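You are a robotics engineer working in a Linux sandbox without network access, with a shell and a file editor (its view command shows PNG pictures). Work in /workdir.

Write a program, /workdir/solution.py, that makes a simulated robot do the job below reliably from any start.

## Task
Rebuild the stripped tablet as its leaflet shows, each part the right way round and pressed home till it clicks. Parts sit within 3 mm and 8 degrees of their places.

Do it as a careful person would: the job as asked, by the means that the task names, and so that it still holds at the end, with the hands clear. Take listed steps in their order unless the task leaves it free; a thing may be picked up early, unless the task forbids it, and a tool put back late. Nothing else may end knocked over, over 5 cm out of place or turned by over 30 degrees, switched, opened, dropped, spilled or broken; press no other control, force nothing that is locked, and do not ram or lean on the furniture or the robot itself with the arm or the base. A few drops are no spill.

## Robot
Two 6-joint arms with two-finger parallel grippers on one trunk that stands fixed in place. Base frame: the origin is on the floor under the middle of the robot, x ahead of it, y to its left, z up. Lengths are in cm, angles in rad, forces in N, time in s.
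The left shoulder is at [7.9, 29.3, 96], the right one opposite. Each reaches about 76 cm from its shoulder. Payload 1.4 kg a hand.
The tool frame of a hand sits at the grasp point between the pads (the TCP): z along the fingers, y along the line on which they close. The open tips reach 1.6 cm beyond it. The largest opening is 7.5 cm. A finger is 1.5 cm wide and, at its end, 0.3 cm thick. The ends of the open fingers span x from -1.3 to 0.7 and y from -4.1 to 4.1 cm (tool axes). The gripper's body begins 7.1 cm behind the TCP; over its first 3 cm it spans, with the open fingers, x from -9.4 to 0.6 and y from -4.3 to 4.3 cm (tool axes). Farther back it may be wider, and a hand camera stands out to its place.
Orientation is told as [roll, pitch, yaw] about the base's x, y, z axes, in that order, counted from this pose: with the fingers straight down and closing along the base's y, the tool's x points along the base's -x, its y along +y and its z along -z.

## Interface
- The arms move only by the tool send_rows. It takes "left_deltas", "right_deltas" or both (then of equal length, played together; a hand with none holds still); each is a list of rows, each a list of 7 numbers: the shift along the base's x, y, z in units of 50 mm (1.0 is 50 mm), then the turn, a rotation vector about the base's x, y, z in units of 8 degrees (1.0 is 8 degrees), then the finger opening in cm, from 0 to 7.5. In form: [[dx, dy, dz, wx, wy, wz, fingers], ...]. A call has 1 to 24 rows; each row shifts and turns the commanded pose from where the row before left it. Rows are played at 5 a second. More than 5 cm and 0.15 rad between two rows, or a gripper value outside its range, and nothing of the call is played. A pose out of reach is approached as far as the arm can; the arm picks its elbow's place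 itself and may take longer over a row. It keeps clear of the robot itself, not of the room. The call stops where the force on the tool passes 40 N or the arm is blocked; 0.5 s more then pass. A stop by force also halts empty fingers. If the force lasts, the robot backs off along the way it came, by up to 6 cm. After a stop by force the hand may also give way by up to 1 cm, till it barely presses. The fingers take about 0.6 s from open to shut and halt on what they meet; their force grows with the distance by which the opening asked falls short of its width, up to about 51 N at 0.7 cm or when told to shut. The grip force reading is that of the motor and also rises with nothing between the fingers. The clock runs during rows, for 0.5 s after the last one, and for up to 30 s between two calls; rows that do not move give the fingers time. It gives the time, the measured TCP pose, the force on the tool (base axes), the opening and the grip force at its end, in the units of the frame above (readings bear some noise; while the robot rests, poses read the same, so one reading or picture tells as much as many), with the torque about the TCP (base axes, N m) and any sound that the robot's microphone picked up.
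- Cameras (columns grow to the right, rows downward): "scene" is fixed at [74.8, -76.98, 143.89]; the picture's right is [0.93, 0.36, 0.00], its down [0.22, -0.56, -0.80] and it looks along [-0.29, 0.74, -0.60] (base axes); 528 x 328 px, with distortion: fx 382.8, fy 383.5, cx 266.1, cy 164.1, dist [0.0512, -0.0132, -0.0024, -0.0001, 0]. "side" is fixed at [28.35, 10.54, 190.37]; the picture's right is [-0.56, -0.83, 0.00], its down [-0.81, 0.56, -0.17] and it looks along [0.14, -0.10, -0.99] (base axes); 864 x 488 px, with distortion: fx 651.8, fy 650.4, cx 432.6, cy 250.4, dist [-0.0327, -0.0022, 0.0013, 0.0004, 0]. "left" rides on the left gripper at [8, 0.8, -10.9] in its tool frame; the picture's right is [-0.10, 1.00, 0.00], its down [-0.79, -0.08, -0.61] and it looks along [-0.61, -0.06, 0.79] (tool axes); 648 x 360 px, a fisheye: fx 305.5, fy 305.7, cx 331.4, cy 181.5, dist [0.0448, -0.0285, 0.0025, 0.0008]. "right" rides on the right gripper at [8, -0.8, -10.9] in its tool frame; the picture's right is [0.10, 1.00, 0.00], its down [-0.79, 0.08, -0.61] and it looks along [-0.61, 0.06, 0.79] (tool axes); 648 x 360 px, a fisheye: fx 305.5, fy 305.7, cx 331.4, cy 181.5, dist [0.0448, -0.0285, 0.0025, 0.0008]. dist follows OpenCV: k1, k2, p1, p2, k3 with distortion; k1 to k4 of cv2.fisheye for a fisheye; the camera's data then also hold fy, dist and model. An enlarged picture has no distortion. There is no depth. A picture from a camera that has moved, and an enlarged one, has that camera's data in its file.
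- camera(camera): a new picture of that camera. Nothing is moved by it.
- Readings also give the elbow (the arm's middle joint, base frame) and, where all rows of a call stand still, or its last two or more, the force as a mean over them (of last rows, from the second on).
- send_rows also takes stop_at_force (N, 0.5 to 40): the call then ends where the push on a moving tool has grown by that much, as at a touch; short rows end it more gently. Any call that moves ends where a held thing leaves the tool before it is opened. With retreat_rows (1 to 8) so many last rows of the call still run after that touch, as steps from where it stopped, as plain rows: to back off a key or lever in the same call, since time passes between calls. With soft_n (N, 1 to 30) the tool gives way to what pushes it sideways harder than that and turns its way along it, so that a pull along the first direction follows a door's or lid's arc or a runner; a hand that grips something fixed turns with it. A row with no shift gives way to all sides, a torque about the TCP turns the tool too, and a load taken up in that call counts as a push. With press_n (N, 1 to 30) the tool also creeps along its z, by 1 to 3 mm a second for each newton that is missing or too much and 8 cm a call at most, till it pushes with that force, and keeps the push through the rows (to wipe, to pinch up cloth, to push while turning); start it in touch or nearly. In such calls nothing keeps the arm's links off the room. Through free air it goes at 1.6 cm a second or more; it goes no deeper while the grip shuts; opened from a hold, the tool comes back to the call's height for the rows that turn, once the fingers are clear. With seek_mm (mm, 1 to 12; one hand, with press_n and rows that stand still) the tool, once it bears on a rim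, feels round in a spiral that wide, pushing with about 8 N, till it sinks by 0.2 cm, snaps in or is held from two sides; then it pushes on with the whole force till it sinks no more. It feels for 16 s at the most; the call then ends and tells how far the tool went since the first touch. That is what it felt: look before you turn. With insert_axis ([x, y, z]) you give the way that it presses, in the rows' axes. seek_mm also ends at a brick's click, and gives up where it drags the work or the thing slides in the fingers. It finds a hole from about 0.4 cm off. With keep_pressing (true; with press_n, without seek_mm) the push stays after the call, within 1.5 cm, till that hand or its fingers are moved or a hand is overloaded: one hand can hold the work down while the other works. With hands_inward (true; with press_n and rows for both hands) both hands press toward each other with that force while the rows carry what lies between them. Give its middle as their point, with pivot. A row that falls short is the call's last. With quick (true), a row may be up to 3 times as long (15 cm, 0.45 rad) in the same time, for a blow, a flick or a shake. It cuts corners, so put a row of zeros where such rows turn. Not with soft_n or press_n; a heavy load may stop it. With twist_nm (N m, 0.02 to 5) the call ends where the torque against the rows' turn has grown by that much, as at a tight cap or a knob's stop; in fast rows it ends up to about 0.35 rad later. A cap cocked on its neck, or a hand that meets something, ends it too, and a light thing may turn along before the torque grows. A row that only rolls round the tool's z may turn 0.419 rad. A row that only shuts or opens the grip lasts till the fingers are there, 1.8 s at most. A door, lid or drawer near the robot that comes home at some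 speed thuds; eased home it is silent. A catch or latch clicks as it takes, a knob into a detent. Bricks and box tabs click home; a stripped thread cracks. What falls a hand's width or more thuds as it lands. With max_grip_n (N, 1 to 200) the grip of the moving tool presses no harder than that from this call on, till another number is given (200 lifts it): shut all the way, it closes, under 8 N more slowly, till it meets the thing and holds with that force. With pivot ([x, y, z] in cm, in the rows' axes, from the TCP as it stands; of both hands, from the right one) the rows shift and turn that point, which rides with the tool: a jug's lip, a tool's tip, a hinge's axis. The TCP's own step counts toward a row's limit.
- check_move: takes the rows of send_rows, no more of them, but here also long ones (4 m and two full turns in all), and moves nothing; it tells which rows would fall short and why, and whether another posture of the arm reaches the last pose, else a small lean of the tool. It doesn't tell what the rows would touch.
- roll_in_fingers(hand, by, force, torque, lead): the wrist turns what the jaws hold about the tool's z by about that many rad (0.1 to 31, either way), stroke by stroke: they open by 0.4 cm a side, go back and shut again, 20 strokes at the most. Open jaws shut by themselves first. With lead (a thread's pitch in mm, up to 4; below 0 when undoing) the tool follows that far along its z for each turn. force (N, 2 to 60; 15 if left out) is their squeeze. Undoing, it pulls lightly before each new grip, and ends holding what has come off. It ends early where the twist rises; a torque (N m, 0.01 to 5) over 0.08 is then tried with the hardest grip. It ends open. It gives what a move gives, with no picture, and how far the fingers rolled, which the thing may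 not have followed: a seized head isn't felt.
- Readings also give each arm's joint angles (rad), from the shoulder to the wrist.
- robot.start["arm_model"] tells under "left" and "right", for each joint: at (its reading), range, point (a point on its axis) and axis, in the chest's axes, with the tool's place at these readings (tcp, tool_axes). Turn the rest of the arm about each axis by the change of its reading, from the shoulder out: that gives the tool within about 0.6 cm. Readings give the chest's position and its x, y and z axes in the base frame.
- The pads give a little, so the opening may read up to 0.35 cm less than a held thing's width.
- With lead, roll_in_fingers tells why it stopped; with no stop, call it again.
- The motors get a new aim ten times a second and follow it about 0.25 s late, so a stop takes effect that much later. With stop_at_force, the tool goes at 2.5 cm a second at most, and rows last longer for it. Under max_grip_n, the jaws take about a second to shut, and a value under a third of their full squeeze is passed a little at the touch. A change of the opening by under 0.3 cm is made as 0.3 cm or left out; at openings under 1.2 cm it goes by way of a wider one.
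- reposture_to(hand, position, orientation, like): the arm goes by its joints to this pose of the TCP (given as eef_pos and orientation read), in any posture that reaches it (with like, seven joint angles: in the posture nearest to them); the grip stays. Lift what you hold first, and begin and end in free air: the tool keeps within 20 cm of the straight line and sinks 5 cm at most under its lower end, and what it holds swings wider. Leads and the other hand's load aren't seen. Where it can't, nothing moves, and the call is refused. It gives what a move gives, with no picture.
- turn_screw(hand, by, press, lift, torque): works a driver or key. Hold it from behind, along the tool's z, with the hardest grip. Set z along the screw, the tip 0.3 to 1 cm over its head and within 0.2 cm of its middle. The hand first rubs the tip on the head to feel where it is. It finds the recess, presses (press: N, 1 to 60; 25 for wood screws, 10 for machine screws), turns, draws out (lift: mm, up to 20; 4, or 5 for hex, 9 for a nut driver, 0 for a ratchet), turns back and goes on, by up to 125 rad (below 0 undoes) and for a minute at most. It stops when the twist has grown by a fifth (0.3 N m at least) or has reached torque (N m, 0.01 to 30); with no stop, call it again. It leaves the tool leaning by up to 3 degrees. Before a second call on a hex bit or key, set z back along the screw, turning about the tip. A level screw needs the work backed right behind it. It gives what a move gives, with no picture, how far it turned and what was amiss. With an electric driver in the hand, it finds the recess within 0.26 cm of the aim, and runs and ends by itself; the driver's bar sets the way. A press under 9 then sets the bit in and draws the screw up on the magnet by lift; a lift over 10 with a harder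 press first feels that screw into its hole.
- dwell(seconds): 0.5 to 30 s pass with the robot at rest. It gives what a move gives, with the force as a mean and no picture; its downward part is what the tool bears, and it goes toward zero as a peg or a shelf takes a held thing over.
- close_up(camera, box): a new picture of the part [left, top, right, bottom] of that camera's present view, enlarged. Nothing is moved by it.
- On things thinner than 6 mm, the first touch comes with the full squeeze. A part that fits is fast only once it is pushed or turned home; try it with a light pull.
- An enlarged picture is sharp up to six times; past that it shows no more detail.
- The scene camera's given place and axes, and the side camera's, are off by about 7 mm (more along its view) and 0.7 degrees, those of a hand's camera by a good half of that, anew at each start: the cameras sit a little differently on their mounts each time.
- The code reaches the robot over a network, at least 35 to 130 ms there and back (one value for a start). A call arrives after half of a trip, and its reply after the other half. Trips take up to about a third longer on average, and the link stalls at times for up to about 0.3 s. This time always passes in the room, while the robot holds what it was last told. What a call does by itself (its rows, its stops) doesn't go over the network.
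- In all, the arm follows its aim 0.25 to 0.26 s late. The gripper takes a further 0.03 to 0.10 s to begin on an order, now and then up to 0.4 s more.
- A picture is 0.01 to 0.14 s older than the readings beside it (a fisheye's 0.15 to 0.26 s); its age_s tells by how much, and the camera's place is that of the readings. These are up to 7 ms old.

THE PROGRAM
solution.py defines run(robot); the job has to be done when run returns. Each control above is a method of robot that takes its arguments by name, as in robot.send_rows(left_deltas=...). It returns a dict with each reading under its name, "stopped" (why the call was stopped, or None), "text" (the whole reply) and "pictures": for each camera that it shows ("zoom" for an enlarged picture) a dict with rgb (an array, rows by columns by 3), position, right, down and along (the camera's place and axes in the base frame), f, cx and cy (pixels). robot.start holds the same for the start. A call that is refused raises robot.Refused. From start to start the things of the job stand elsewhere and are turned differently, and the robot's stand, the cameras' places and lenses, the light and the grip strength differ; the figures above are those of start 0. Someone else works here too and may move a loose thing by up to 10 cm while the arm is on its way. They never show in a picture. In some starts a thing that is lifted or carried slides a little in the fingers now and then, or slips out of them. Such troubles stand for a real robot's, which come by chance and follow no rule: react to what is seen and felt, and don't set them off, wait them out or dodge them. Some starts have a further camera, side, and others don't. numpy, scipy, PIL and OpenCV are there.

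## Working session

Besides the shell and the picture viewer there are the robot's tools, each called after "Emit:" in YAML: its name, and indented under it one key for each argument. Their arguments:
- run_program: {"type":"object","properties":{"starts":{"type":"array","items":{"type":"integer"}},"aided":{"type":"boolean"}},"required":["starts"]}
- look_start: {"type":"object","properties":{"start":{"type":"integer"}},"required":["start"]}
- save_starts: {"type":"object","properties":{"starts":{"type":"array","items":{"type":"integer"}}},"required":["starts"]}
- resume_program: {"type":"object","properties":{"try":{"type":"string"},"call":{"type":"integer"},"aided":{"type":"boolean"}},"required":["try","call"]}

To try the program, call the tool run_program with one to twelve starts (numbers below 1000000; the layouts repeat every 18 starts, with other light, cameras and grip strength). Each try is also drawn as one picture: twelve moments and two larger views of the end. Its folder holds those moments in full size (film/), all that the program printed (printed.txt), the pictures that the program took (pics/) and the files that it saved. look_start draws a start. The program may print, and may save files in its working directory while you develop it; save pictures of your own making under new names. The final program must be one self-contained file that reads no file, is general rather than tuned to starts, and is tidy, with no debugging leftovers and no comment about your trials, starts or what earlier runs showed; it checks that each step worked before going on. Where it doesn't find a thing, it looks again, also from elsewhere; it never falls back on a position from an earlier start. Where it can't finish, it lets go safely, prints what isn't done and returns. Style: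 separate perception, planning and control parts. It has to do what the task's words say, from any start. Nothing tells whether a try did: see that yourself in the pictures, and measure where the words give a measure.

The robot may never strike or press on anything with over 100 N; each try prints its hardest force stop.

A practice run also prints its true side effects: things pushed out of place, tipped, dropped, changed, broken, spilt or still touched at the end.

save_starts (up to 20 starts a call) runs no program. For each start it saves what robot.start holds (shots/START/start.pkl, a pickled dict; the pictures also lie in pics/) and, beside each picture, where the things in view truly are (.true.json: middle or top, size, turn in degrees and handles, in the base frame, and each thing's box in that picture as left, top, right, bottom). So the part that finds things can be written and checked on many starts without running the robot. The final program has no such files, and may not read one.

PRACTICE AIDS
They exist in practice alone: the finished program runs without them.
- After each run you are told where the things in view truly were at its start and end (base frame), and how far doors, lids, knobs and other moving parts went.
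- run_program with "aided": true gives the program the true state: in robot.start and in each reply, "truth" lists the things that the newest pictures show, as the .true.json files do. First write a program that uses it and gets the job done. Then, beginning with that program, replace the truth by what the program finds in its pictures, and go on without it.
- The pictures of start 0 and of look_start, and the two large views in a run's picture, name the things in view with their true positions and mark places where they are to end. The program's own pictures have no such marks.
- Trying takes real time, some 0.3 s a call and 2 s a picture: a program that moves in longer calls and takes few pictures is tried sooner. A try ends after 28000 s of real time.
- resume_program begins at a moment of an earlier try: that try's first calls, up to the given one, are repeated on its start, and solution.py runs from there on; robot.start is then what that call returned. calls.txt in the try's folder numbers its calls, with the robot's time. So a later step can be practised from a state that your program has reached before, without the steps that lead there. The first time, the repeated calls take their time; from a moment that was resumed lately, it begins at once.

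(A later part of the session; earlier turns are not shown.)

```bash
cd /workdir; cat chk054.py; ls runs | tail -15; ls runs/054_start211; cat runs/054_start211/printed.txt | head; head -30 runs/054_start211/calls.txt
```

```text
import numpy as np
from core import SEATS
K=['main board','socket board','large can','small can','heat sink','ribbon','rear camera','selfie camera','modem','headphone socket','motor','antenna','antenna','speaker','speaker','battery']
D={
200:"62.5 -1.7 -90 50.5 -1.8 -90 63.1 -0.3 -90 63.1 -3.5 -90 63.1 -1.7 -90 56.0 -1.7 -90 62.6 7.5 -89 63.3 4.7 -90 58.4 7.7 -90 57.4 -12.3 -90 56.2 -10.1 -91 60.8 -11.3 -89 63.8 -9.1 -90 52.2 -11.0 -89 52.0 7.4 -90 55.9 -5.7 -90",
201:"53.6 -2.1 -90 41.6 -2.1 -90 54.2 -0.7 -90 54.2 -3.9 -91 54.2 -2.1 -91 47.0 -2.1 -90 53.8 7.1 -90 54.4 4.3 -91 49.6 7.3 -90 48.4 -12.7 -89 47.2 -10.5 -91 51.8 -11.7 -90 54.8 -9.5 -91 43.2 -11.3 -90 43.2 7.1 -90 47.0 -6.1 -90",
202:"58.1 8.1 -90 46.1 8.2 -90 58.7 9.5 -90 58.7 6.3 -89 58.7 8.1 -90 51.5 8.3 -92 58.3 17.3 -90 58.9 14.5 -91 54.1 17.6 -91 52.8 -2.4 -91 51.6 -0.2 -90 56.2 -1.5 -90 59.2 0.7 -90 47.6 -1.0 -91 47.7 17.4 -90 51.5 12.2 -90",
203:"49.4 -2.1 -90 37.4 -2.1 -90 50.0 -0.7 -91 50.0 -3.9 -90 50.0 -2.1 -90 42.9 -2.1 -90 49.6 7.1 -90 50.2 4.3 -90 45.4 7.3 -90 44.2 -12.7 -91 43.0 -10.5 -90 47.6 -11.7 -91 50.6 -9.5 -90 39.0 -11.3 -90 39.0 7.1 -90 42.8 -6.1 -90",
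204:"53.3 3.4 -89 41.3 3.2 -89 53.9 4.8 -89 54.0 1.6 -89 53.9 3.4 -89 46.8 3.3 -89 53.4 12.6 -90 54.1 9.8 -89 49.2 12.7 -89 48.3 -7.3 -90 47.0 -5.1 -89 51.7 -6.3 -88 54.6 -4.0 -89 43.0 -6.0 -90 42.8 12.4 -89 46.7 7.3 -89",
205:"49.5 17.8 -90 37.5 17.8 -90 50.1 19.2 -90 50.1 16.0 -90 50.1 17.8 -90 43.0 17.8 -90 49.8 27.0 -88 50.4 24.2 -91 45.6 27.2 -90 44.3 7.2 -91 43.1 9.4 -90 50.7 10.4 -91 47.7 8.2 -90 39.1 8.6 -90 39.2 27.0 -90 43.0 21.8 -90",
206:"49.2 2.7 -91 37.2 2.8 -91 49.9 4.1 -90 49.8 0.9 -91 49.8 2.7 -90 42.7 2.8 -91 49.5 11.9 -90 50.1 9.1 -90 45.3 12.2 -90 44.0 -7.8 -89 42.8 -5.6 -90 47.4 -6.8 -91 50.4 -4.7 -91 38.8 -6.4 -91 38.9 12.0 -90 42.7 6.8 -90",
207:"43.9 2.9 -90 31.9 2.8 -90 44.5 4.3 -90 44.6 1.1 -90 44.5 2.9 -90 37.4 2.8 -90 44.1 12.1 -90 44.7 9.3 -90 39.9 12.2 -90 38.8 -7.8 -89 37.6 -5.6 -89 42.2 -6.7 -89 45.2 -4.5 -91 33.6 -6.4 -90 33.5 12.0 -90 37.3 6.8 -90",
208:"44.4 7.8 -90 32.4 7.9 -90 45.0 9.2 -90 45.0 6.0 -90 45.0 7.8 -90 37.8 7.9 -90 44.6 17.0 -90 45.2 14.2 -90 40.4 17.3 -90 39.1 -2.7 -91 37.9 -0.5 -91 42.5 -1.8 -91 45.5 0.4 -91 33.9 -1.3 -90 34.0 17.1 -90 37.8 11.9 -90",
209:"61.7 3.7 -85 49.7 2.5 -85 62.1 5.1 -84 62.4 1.9 -86 62.3 3.7 -85 55.1 3.0 -84 61.0 12.8 -84 61.9 10.1 -84 56.8 12.6 -84 57.5 -7.4 -85 56.1 -5.3 -85 63.6 -3.6 -85 60.8 -6.1 -84 52.2 -6.5 -84 50.4 11.8 -84 55.5 -1.0 -84",
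210:"54.6 13.0 -91 42.6 13.2 -89 55.2 14.4 -90 55.2 11.2 -91 55.2 13.0 -91 48.0 13.1 -90 54.9 22.2 -89 55.5 19.4 -91 50.7 22.5 -90 49.3 2.5 -91 48.1 4.7 -91 52.7 3.5 -89 55.7 5.6 -91 44.1 4.0 -91 44.3 22.4 -91 48.0 17.1 -91",
211:"56.4 3.3 -91 44.4 3.6 -91 57.0 4.7 -91 56.9 1.5 -91 57.0 3.3 -92 49.8 3.4 -92 56.8 12.5 -91 57.3 9.7 -90 52.6 12.8 -91 51.0 -7.2 -92 49.8 -5.0 -91 54.4 -6.3 -91 57.4 -4.1 -92 45.8 -5.7 -91 46.2 12.7 -91 49.7 -0.6 -91"}
for n,s in D.items():
    a=np.array(s.split(),float).reshape(-1,3); p=a[:,0]+1j*a[:,1]
    r=np.exp(1j*np.radians(np.median(a[:,2]))); t=p[0]-r*5.4j
    for _ in range(3):
        q=np.array([min((complex(*S.at[:2]) for S in SEATS if S.kind==k),key=lambda c:abs(r*c+t-x)) for k,x in zip(K,p)])
        r=((p-p.mean())*np.conj(q-q.mean())).sum(); r/=abs(r); t=p.mean()-r*q.mean()
    e=abs(r*q+t-p); y=abs(a[:,2]-np.degrees(np.angle(r)))
    print(n,'worst %.1f mm (%s), worst turn %.1f deg, distinct seats %d'%(10*e.max(),K[e.argmax()],y.max(),len(set(zip(K,q)))))
051_start177
052_start172
053_start172
054_start200
054_start201
054_start202
054_start203
054_start204
054_start205
054_start206
054_start207
054_start208
054_start209
054_start210
054_start211
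calls.txt
film
film.png
pics
printed.txt
solution.py
Done: every part has clicked home.
1 0.8 s reposture_to
2 2.9 s send_rows
3 3.8 s reposture_to
4 7.1 s send_rows
5 7.2 s camera
6 8.1 s close_up
7 8.4 s camera
8 9.3 s close_up
9 9.6 s camera
10 10.3 s close_up
11 10.6 s camera
12 12.4 s close_up
13 12.8 s camera
14 13.0 s close_up
15 23.2 s close_up
16 33.3 s close_up
17 35.9 s close_up
18 46.1 s close_up
19 55.2 s close_up
20 57.4 s close_up
21 66.1 s close_up
22 75.6 s camera
23 75.8 s close_up
24 85.0 s close_up
25 93.8 s close_up
26 102.5 s close_up
27 111.6 s close_up
28 120.0 s close_up
29 128.7 s close_up
30 138.1 s close_up
046 (e42, aided, 144-155; logs lost in a restart): 11/12; 146 failed at the cover (arm would meet other arm), 148/153 long.
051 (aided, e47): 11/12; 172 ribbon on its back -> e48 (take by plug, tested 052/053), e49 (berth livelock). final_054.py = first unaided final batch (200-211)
```

```bash
cd /workdir; wc -l src/*; grep -n "^def \|^class \|    def " solution.py | wc -l; sed -n 1,140p solution.py
```

```text
   115 src/00_head.py
   286 src/10_catalogue.py
   516 src/20_vision.py
   323 src/25_scene.py
    87 src/30_kinematics.py
   359 src/35_planner.py
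   238 src/40_arm.py
   482 src/50_skills.py
   443 src/60_job.py
  2849 total
266
"""Rebuild the stripped tablet in the order of its leaflet.

Layout of this file
  geometry    rigid transforms
  catalogue   shape, print and seat of every part, and the order of the leaflet
  perception  pictures, search and edge fitting of the catalogue's models
  planning    arm kinematics, choice of hand and grip
  control     friction-aware arm motion, looking, picking, placing, pressing
  job         the leaflet's steps with their checks and retries

Lengths are in cm, angles in rad, forces in N.
"""
import contextlib
import copy
import functools
import itertools
import re
from collections import namedtuple

import cv2
import numpy as np
from scipy.linalg import block_diag, eigh
from scipy.spatial.transform import Rotation


# ============================================================================
# Geometry
# ============================================================================

def pose(xyz=(0, 0, 0), rot=None):
    """A 4x4 transform from a position and a rotation matrix."""
    T = np.eye(4)
    T[:3, 3] = xyz
    if rot is not None:
        T[:3, :3] = rot
    return T


def turn(rotvec):
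    return cv2.Rodrigues(np.asarray(rotvec, float))[0]


def rotvec(R):
    return Rotation.from_matrix(R[:3, :3]).as_rotvec()


def flat(x, y, z=0.0, yaw=0.0):
    """The pose of a thing that lies level."""
    return pose((x, y, z), turn((0, 0, yaw)))


def inv(T):
    return pose(-T[:3, :3].T @ T[:3, 3], T[:3, :3].T)


def apply(T, points):
    return np.asarray(points, float) @ T[:3, :3].T + T[:3, 3]


def step(xi):
    """A small motion (shift, rotation vector) as a transform."""
    return pose(xi[:3], turn(xi[3:]))


def unstep(T):
    return np.r_[T[:3, 3], rotvec(T)]


def wrap(angle):
    return (angle + np.pi) % (2 * np.pi) - np.pi


def yaw_of(T):
    return np.arctan2(T[1, 0] - T[0, 1], T[0, 0] + T[1, 1])


def tilt_of(T):
    return np.arccos(np.clip(T[2, 2], -1, 1))


def levelled(T, z=None):
    return flat(T[0, 3], T[1, 3], T[2, 3] if z is None else z, yaw_of(T))


def lifted(T, height):
    return flat(0, 0, height) @ T


def at_height(T, camera, z):
    """A pose moved along a camera's line of sight to a height."""
    eye, ray = camera[:3, 3], T[:3, 3] - camera[:3, 3]
    return pose(eye + ray * (z - eye[2]) / ray[2], T[:3, :3])


def apart(A, B):
    """Distance between two poses as seen from above."""
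    return np.linalg.norm(A[:2, 3] - B[:2, 3])


def angle_between(A, B):
    return np.arccos(np.clip((np.sum(A[:3, :3] * B[:3, :3]) - 1) / 2, -1, 1))


def unit(v):
    return v / np.maximum(np.linalg.norm(v, axis=-1, keepdims=True), 1e-9)


class Setback(Exception):
    """A step did not go as meant; the job takes stock and tries again."""


# ============================================================================
# Catalogue


# ============================================================================
# A model is a pile of upright prisms in painting order; a print is a prism of
# no height. Its frame lies at the middle of its underside, turned as in the
# leaflet: x to the right, y towards the main board's end, z up.

Block = namedtuple("Block", "outline foot z0 z1 colour shiny")

BLACK, DARK, SILVER, WHITE = (35, 35, 37), (66, 66, 70), (190, 190, 190), (215, 212, 208)
GOLD, ORANGE, RED, YELLOW = (200, 170, 75), (195, 100, 35), (180, 50, 48), (195, 170, 55)
GREEN, BLUE, PURPLE, COPPER = (55, 125, 72), (55, 92, 150), (118, 68, 145), (190, 108, 55)
GREY, WALL, MAT = (165, 165, 165), (46, 46, 48), (52, 98, 94)

WALL_TOP = 0.125        # height of the guide walls round a seat
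RIBBON_PLUG = 5.0       # how far the ribbon's plugs lie from its middle


def rounded(x, y, w, h, r=0.0):
    """Anticlockwise outline of a rectangle with rounded corners."""
    if r == 0:
        return np.array([(x + w / 2, y + h / 2), (x - w / 2, y + h / 2),
                         (x - w / 2, y - h / 2), (x + w / 2, y - h / 2)])
    rx, ry = min(r, w / 2), min(r, h / 2)
    count = 3 if r < 0.2 else 5 if r < 1.5 else 10
    points = []
    for k, (sx, sy) in enumerate(((1, 1), (-1, 1), (-1, -1), (1, -1))):
```

```bash
cd /workdir; cat src/60_job.py
```

```text
# ============================================================================
# Job
# ============================================================================

SETTLED = 0.11          # a part may be let go when no corner is farther off its seat than this
PRESSABLE = 0.135       # ... and pressed when none is farther off than this, so that it clears the guide walls
STROKES = 12, 18, 24, 30, 36    # the ever firmer pushes that take a part home
ATTEMPTS = 30
MISHAPS = Setback, np.linalg.LinAlgError, cv2.error, ValueError
LOOKOUTS = (30, 99, -5), (39, 103, 20)      # x, z and lean in degrees of a hand that overlooks the table


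class Job(Skills):
    """The leaflet's steps, each checked before the next is begun."""

    def __init__(self, robot):
        super().__init__(robot)
        self.robot = robot
        self.cameras = [name for name in ("side", "scene") if name in robot.start["pictures"]]
        self.worker = None      # the hand that handled a part last
        self.oddities = []      # what a search has seen on the shell and the trays, and can't account for
        self.left, self.trouble = list(SEATS), None

    # -- finding things

    def enlarged(self, camera, overview, centre, radius):
        """A camera's close-up of a place on the mat; None if that is out of its view."""
        square = np.c_[rounded(*centre[:2], 2 * radius, 2 * radius), np.full(4, MAT_TOP + 0.5)]
        uv = np.clip(overview.project(apply(inv(overview.told), square)), 0, overview.shape[::-1])
        if np.ptp(uv, axis=0).min() < 20:
            return None
        view = np.r_[uv.min(0), uv.max(0)].round().astype(int).tolist()
        return self.masked(camera, self.robot.close_up(camera=camera, box=view)["pictures"]["zoom"])

    def masked(self, camera, data):
        """A camera's picture, without the fingers if it rides on a hand."""
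        picture = Picture(data)
        for arm in self.arms:
            if arm.side == camera:
                hide_hand(picture, arm.mount, arm.width)
        return picture

    def overviews(self, hands=False):
        """Pictures of the whole table as (camera, picture): the fixed cameras', then the hands' if wanted."""
        for arm in self.arms:
            if not arm.parked:
                self.park(arm)
        for camera in self.cameras:
            yield camera, Picture(self.robot.camera(camera=camera)["pictures"][camera])
        for arm in self.arms if hands else ():
            for x, z, degrees in LOOKOUTS:
                arm.parked = False
                lookout = pose((x, arm.chain.points[0, 1] * 0.6, z), leaning(0, np.radians(degrees)))
                arm.glide(arm.chain.solve(lookout), 4.0)
                yield arm.side, self.masked(arm.side, self.robot.camera(camera=arm.side)["pictures"][arm.side])
            self.park(arm)

    def locate(self, name):
        """The pose of the shell, a tray or the cover, from the first camera that shows it well."""
        group = [(MODELS[name], np.eye(4))]
        group += [(MODELS[kind], flat(x, y, PEDESTAL)) for kind, x, y in TRAYS.get(name, []) if kind != "battery"]
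        height = MAT_TOP + {"shell": SHELL_FLOOR, "cover": 0}.get(name, TRAY_FLOOR)
        yaws = np.radians(np.arange(-180, 180, 5) if name == "cover" else np.arange(-150, -29, 5))
        best = 0.0, None
        for camera, overview in self.overviews(hands=True):
            tilt = 0.03 if camera in self.cameras else 0.08
            for _, T in search(overview, overview.told, group, np.array([50, 8, height]), 48, yaws, 2):
                picture = self.enlarged(camera, overview, T[:3, 3], group[0][0].radius + 3)
                for flip in (0, np.pi)[:1 + (name == "cover")] if picture else ():
                    guess = inv(picture.told) @ T @ flat(0, 0, 0, flip)
                    result = fit(picture, group, guess, (2, 2, 2, tilt, tilt, 0.1), slack=1.5)
                    TRACE("locate " + name + " " + camera, None, picture, [(m, result.pose @ P) for m, P in group], [], result)  # DEV
                    score = result.score * (name != "cover" or likeness(picture, MODELS[name], result.pose) > 0.25)
                    if score > best[0] and result.count > 100:
                        best = score, levelled(at_height(picture.told @ result.pose, picture.told, height))
                if best[0] > 0.55:
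                    return best[1]
        if best[0] < 0.35:
            raise Setback(f"the {name} was not found")
        return best[1]

    def survey(self):
        """Find the shell, the trays, the cover and the batteries."""
        for name in ("shell", *TRAYS):
            self.scene.add_base(name, self.insist(self.locate, name))
        self.scene.add("cover", self.shell, inv(self.shell.pose) @ self.insist(self.locate, "cover"), False)
        self.planner.choose_berth()
        batteries = [self.scene.add("battery", self.shell, np.eye(4), False) for _ in range(2)]
        for battery in batteries:
            battery.lost = True
        candidates = self.insist(self.scan, batteries[0])
        for arm in self.arms:
            self.insist(self.calibrate, arm)
        for battery in batteries:
            if not self.confirm(battery, candidates):
                self.insist(self.find, battery)

    def insist(self, action, *arguments):
        """Do something, again after a setback."""
        for _ in range(2):
            try:
                return action(*arguments)
            except MISHAPS:
                LOG("   SETBACK", __import__("traceback").format_exc()[-200:])  # DEV
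                continue
        return action(*arguments)

    def scan(self, thing):
        """Where the fixed cameras' close-ups show things like a lost one, the likeliest first."""
        found = []
        for camera, overview in self.overviews():
            for x, y in itertools.product((-42, -14, 14, 42), (-6, 16)):
                centre = apply(self.scene.mat, (x, y, 0))
                picture = self.enlarged(camera, overview, centre, 20)
                found += self.scene.hunt(picture, picture.told, thing, centre, 16, False) if picture else []
        return distinct(found, 4.5)[:5]

    def calibrate(self, arm):
        """Find where the arm's camera sits relative to its fingertips, and the shell relative to both."""
        pictures, side = [], np.sign(arm.chain.points[0, 1])
        for x, y in ((-5, -4), (-8, -1), (-3, 0), (-6, 2), (0, -4), (-9, -4)):
            vantage = self.planner.vantage(apply(self.shell.pose, (x * side, y, 0)), self.shell, 22, [arm])
            self.go(arm, vantage[1], self.shell, OPEN)
            pictures.append(arm.picture())
            mount = find_fingertips(pictures, arm.mount, arm.width) if len(pictures) > 2 else None
            if mount is not None:
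                LOG("   mount", arm.side, mount[:3, 3] - arm.mount[:3, 3])  # DEV
                arm.mount = mount
                break
        else:
            raise Setback(f"the {arm.side} hand's camera does not show its fingertips")
        if not self.view(arm, self.shell, 7.0)[1]:
            if not self.look_at(self.shell.pose[:3, 3], self.shell, 32, WIDE_VIEW, arms=[arm])[2]:
                raise Setback("the shell does not show to the hand")

    def look_for(self, thing, place, distance, reach, **choice):
        """Look for a lost thing round a place with a hand's camera. Returns the best find's quality and pose.
        A find doesn't count where the thing has been missed again and again."""
        anchor, point = self.scene.nearest_anchor(place), np.r_[place[:2, 3], MAT_TOP + 0.5]
        try:
            view = WIDE_VIEW if thing.model.radius > 4 else CLOSE_VIEW
            arm, picture, grounded = self.look_at(point, anchor, distance, view, **choice)
        except Setback:
            return 0.0, None
        if grounded:
            self.oddities.append(self.scene.oddity(picture, arm.camera(anchor), anchor))
            LOG("   oddity %.3f" % self.oddities[-1][0], self.oddities[-1][1][:3, 3])  # DEV
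        for quality, T in self.scene.hunt(picture, arm.camera(anchor), thing, point, reach):
            if sum(apart(T, haunt) < 3 for haunt in thing.haunts[1:]) < 3:
                return quality, T
        return 0.0, None

    def confirm(self, thing, candidates, reach=5.0, **choice):
        """Take a close look at likely places of a lost thing, till one of them holds it.
        One that seems to stand on edge is looked in the face, to tell its top from its underside."""
        distance = 20 + 0.6 * thing.model.radius
        while candidates:
            quality, T = self.look_for(thing, candidates.pop(0), distance, reach, **choice)
            if quality > 0.5 and abs(T[2, 2]) < 0.85:
                second = self.look_for(thing, T, distance, 2.0, normal=T[:3, 2])
                quality, T = second if second[0] > 0.58 else (quality, T)
            if quality > 0.58:
                LOG("   found", thing.kind, "%.2f" % quality, T[:3, 3], "yaw %.0f tilt %.0f" % (np.degrees(yaw_of(T)), np.degrees(tilt_of(T))))  # DEV
                thing.rest(self.scene.nearest_anchor(T), T, False)
                return True
        return False

    def find(self, thing):
        """Look for a lost thing where it was and round there, then over the whole mat. False if it isn't found."""
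        def sweep(places, distance):
            for place in places:
                _, T = self.look_for(thing, place, distance, 10.0)
                if T is not None and self.confirm(thing, [T]):
                    return True
            return False

        def probe():
            places = distinct([oddity for oddity in self.oddities if oddity[0] > 0.04], 2.5)[:3]
            return any(self.confirm(thing, [place], 2.5, normal=0.3 * turn((0, 0, angle))[:, 0])
                       for place in places for angle in np.radians((0, 45, -45, 90)))

        thing.haunts.append(thing.pose)
        self.oddities.clear()
        centres = distinct(list(enumerate(thing.haunts[:1] + thing.haunts[-1:])), 5.0)
        near = [T @ flat(0, 0, 0, angle) @ flat(radius, 0) for T in map(levelled, centres)
                for radius, angle in ((0, 0), *((9, k * np.pi / 3) for k in range(6)))]
        mat = [self.scene.mat @ flat(x, y) for x in range(-48, 49, 12) for y in (-12, -1, 10, 21)]
        mat.sort(key=lambda T: apart(T, thing.haunts[0]))
        if sweep(near, 26) or probe() or self.confirm(thing, self.scan(thing)) or sweep(mat, 26):
            return True
        del thing.haunts[1:]
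        return sweep(near, 21) or probe()

    # -- the steps

    def carry(self, thing, goal, allowed, aside=False):
        """Take a thing one leg of its way to the goal."""
        if thing.toppled:
            return self.put_down(thing) if thing.holder else self.right(thing)
        held = thing.holder and Hold(0, thing.holder, Grip(0, inv(thing.local), thing.holder.width + 0.15), None, None)
        starts = [held] if held else self.planner.holds(thing, thing.pose, thing.anchor, True)
        effort = min((start.cost + start.grip.cost for start in starts), default=np.inf)
        if effort > 4.5:
            cost, shift = self.planner.haul(thing)
            LOG("   haul %.1f against %.1f" % (cost, effort), shift)  # DEV
            if cost + 1.5 + 3 * thing.shifts < effort:
                return self.drag(thing, shift)
        route = self.planner.route(thing, goal, starts, aside)
        if held and not route:
            return self.put_down(thing)
        if not route:
            nearer = min(self.arms, key=lambda arm: self.planner.stretch(goal[:3, 3], [arm]))
            shift = self.planner.haul(thing, [nearer])[1]
            if shift is not None and thing.shifts < 5:
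                return self.drag(thing, shift)
            thing.lost = True
            raise Setback(f"the {thing.kind} is out of reach")
        start, end, anchor, final = route
        LOG("   route", start.arm.side, "cost %.1f + %.1f" % (start.cost, end.cost), "pitch %.0f" % np.degrees(tilt_of(start.grip.hand @ pose(rot=DOWN))), "at", start.grip.hand[:3, 3], "w %.1f open %.1f" % (start.grip.width, end.opening), start.opening, "final" if final else unstep(inv(self.shell.pose) @ end.pose), "tilt %.2f" % tilt_of(end.pose))  # DEV
        if not held:
            self.pick(start, thing)
            grip = start.grip._replace(hand=inv(thing.local))
            now = self.planner.hold(start.arm, thing, grip, end.pose, anchor, False)
            if now is None or now.cost > end.cost + 2:
                return      # it sits otherwise in the fingers than was planned for
        allowed = allowed if final else 0.4 + 0.08 * thing.model.radius
        self.worker = self.place(end, thing, anchor, allowed, final and thing.kind == "cover")

    def right(self, thing):
        """Take one step towards setting a toppled part upright."""
        def effort(plan):
            return plan[0].cost if plan else np.inf

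        plan, bearable = self.planner.righting(thing, True), 6 + 4 * thing.shifts
        if effort(plan) > bearable:
            plan = min(plan, self.planner.righting(thing, False), key=effort)
            shift = self.planner.haul(thing)[1] if effort(plan) > bearable + 3 else None
            thing.shifts += shift is None
            if shift is not None:
                return self.drag(thing, shift)
        if plan is None:
            raise Setback(f"the {thing.kind} has toppled out of reach")
        LOG("   righting", plan[0].arm.side, "cost %.1f" % plan[0].cost, "tilt %.0f ->" % np.degrees(tilt_of(thing.pose)), "%.0f" % np.degrees(tilt_of(plan[1] @ inv(plan[0].grip.hand))), "hand tilt %.0f -> %.0f" % tuple(np.degrees(tilt_of(H @ pose(rot=DOWN))) for H in (thing.pose @ plan[0].grip.hand, plan[1])), "w %.1f at" % plan[0].grip.width, plan[1][:3, 3])  # DEV
        self.turn_back(thing, *plan)

    def put_down(self, thing):
        """Lay a held thing down right where it is."""
        arm, anchor = thing.holder, thing.anchor
        T = lifted(thing.pose, -self.scene.clearance(thing, thing.pose))
        with contextlib.suppress(Setback):
            arm.glide(arm.belief.joints(lifted(T, 0.5) @ inv(thing.local), anchor))
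            arm.sink(0.9, True)
        arm.fingers(arm.width + 1.2)
        thing.rest(anchor, T, False)
        arm.sink(-2.0)

    def in_the_way(self, thing):
        """Whether a loose thing lies on the shell, on its berth or on top of another part."""
        if self.planner.on_berth(thing.model, thing.pose):
            return True
        others = [t for t in self.scene.lying([thing]) if t.kind not in TRAYS and t.kind != "battery"]
        skip = [t for t in self.scene.things
                if t not in others or t.pose[2, 3] > thing.pose[2, 3] - 0.1 and t.kind != "shell"]
        return self.scene.under(thing.model, thing.pose, skip, 0.3).max() > MAT_TOP

    def persist(self, thing, action, attempts=ATTEMPTS):
        """Repeat an action on a thing till it says that it is done, getting over setbacks."""
        self.planner.snags.clear()
        for _ in range(attempts):
            self.errand = None
            try:
                self.follow_creep()
                if thing.holder:
                    self.check_grip(thing.holder, thing)
                if thing.lost and not self.find(thing):
                    self.trouble = f"the {thing.kind} was not found"
                    return False
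                if action():
                    return True
            except MISHAPS as setback:
                LOG("   SETBACK", setback if isinstance(setback, Setback) else __import__("traceback").format_exc())  # DEV
                self.trouble = str(setback)
                self.planner.snags += [self.errand] if self.errand else []
        return False

    def clear_batteries(self):
        """Move batteries that are in the way onto the mat."""
        goal = self.shell.pose @ flat(0, -1.2)
        for battery in [t for t in self.scene.things if t.kind == "battery" and not t.fixed]:
            def clear():
                if battery.holder or self.in_the_way(battery):
                    return self.carry(battery, goal, 0.6, aside=True)
                return True

            LOG("== clear battery", battery.pose[:3, 3])  # DEV
            self.persist(battery, clear)

    def move_shell(self, goal, top, y):
        """Slide the shell to a goal in short strokes, by a fingertip on the thing that is on top:
        at y on its middle line or, if the shell slews, towards the end that lags."""
        def look(arm, limit=2.5):
            self.view(arm, self.shell, 10.0, limit=limit)

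        def step_on():
            shift = (goal[:3, 3] - self.shell.pose[:3, 3]) * (1, 1, 0)
            distance, slew = np.linalg.norm(shift), yaw_of(inv(goal) @ self.shell.pose)
            LOG("   shell at", unstep(inv(self.scene.mat) @ self.shell.pose))  # DEV
            if distance < min(4.0, 2 + 6 * abs(slew)):
                return True
            x = -6.0 * np.sign(slew * shift @ goal[:3, 1]) * (abs(slew) > 0.12)
            arm, went = self.slide(top, [[(x, y)], [(0, y)]], shift * min(1, 5 / distance), 10, look)
            self.scene.move_anchor(self.shell, pose(went) @ self.shell.pose, 1.5)
            look(arm, 0.0)

        self.persist(top, step_on, 7)

    def home(self, seat):
        """A seat's pose, as the shell and the main board now lie."""
        frame = self.shell.pose
        if seat.kind in ON_MAIN_BOARD:
            frame = self.scene.first("main board").pose @ inv(flat(*SEATS[0].at))
        return frame @ flat(*seat.at)

    def fit_part(self, seat):
        """Bring a part to its seat and press it home. False if that failed."""
        spare = [t for t in self.scene.things if t.kind == seat.kind and not t.fixed]
        thing = min(spare, key=lambda t: apart(t.pose, self.home(seat)) + 100 * t.lost)
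        slack = 1.5 if seat.kind in ("heat sink", "ribbon", "cover") else 1.0
        spots, leniency = HANDLING[seat.kind].spots, 1.0
        tried = []      # for each press since the part was laid down, whether it clicked
        self.ear.forget()

        def step_on():
            nonlocal leniency
            if self.ear.strays and not thing.holder:
                return self.refasten(thing)
            home = self.home(seat)
            off = np.inf if thing.holder or thing.toppled else misfit(thing.model, thing.pose, home) / slack
            if self.ear.latched and off < 0.45:
                return self.check_seated(thing, seat)
            exhausted = len(tried) > len(spots) + any(tried)
            if self.ear.clicks and exhausted and not any(tried[1:]) and off < SETTLED:
                self.refasten(thing)    # it clicked before and goes no deeper, so it was another part that popped
                return self.check_seated(thing, seat)
            if exhausted or off > (SETTLED if tried else PRESSABLE * leniency):
                leniency = min(leniency + 0.2 * (off < 0.5 and not tried), 1.8)
                tried.clear()
                self.ear.latched = False
                return self.carry(thing, lifted(home, PROUD), SETTLED * slack)
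            thing.firm, clicks = True, self.ear.clicks
            self.worker = self.press(thing, spots[len(tried) % len(spots)], STROKES[:4 + bool(tried)], self.worker)
            tried.append(self.ear.clicks > clicks)
            if not self.ear.latched:
                self.look_over(thing)

        CHECKPOINT(self, "== fit " + seat.kind)  # DEV
        self.trouble = "it did not click home"
        return self.persist(thing, step_on) or thing.lost and not all(t.lost for t in spare) and self.fit_part(seat)

    def refasten(self, thing):
        """Something has popped loose while a part was handled: press its neighbours till one clicks."""
        def gap(other):
            beyond = np.abs(apply(inv(other.pose) @ thing.pose, thing.model.points)[:, :2]) - other.model.size[:2] / 2
            return np.linalg.norm(np.maximum(beyond, 0), axis=1).min()

        def bare(other):
            return self.scene.ground(other.pose[None, :3, 3])[0] < other.pose[2, 3] + other.model.high[2] + 0.02

        neighbours = [t for t in self.scene.things if t.fixed and gap(t) < 2.5 and bare(t)]
        clicks = self.ear.clicks
        for other in sorted(neighbours, key=gap)[:3]:
            self.ear.latched = False
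            LOG("   refasten", other.kind)  # DEV
            self.press(other, HANDLING[other.kind].spots[0], STROKES[:4], self.worker)
            if self.ear.latched:
                break
        self.ear.forget()
        self.ear.clicks = clicks

    def look_over(self, thing, sure=False):
        """See how a part lies after it has been pressed. Returns how well it showed."""
        if thing.kind == "cover":
            self.take_post(self.worker, True)
            self.view(self.worker, self.shell, 3.0)     # first with the cover as a landmark, for the shell hardly shows
            thing.firm = False
            return self.watch(self.worker, thing)
        return self.observe(self.worker, thing, sure=sure)

    def check_seated(self, thing, seat):
        """After a click, see that the part lies in its seat; if in doubt, look again from elsewhere."""
        home = self.home(seat)
        thing.rest(self.shell, home, True)
        thing.fixed = self.look_over(thing, True) > 0.6 and misfit(thing.model, thing.pose, home) < 0.3
        if not thing.fixed:
            thing.rest(self.shell, home, True)
            covered = thing.kind == "cover"
            self.worker = self.other(self.worker) if covered else self.look_at(home[:3, 3], self.shell, 19)[0]
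            if (self.look_over(thing) < 0.75 or covered) and misfit(thing.model, thing.pose, home) < 0.6:
                thing.rest(self.shell, home, True)      # the click tells more than a vague view
        home = self.home(seat)
        LOG("   DONE", seat.kind, REPORT(self, thing, home))  # DEV
        thing.fixed = misfit(thing.model, thing.pose, home) < 0.3
        if thing.fixed:
            thing.rest(self.shell, levelled(home @ step(0.6 * unstep(inv(home) @ thing.pose)), home[2, 3]), True)
        self.ear.latched = False
        return thing.fixed

    def finish(self):
        """Let go of everything and take the hands clear."""
        for arm in self.arms * 2:
            with contextlib.suppress(Setback):
                if self.load(arm):
                    self.put_down(self.load(arm))
                if not arm.parked:
                    self.park(arm)
        for arm in self.arms:
            if not arm.parked:
                print(f"The {arm.side} hand could not be taken clear.")

    def run(self):
        try:
            self.survey()
            CHECKPOINT(self, "surveyed")  # DEV
            self.clear_batteries()
            self.move_shell(self.planner.berth, self.scene.bases["shell"], -3)
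            while self.left and self.fit_part(self.left[0]):
                del self.left[0]
            if not self.left and apart(self.shell.pose, self.scene.mat) > 3:
                self.move_shell(self.scene.mat, self.scene.first("cover"), 0)
        except MISHAPS as setback:
            self.trouble = str(setback)
        finally:
            self.finish()
        if self.left:
            print(f"Not done ({self.trouble}): {', '.join(seat.kind for seat in self.left)}.")
        else:
            print("Done: every part has clicked home.")


def run(robot):
    Job(robot).run()
```

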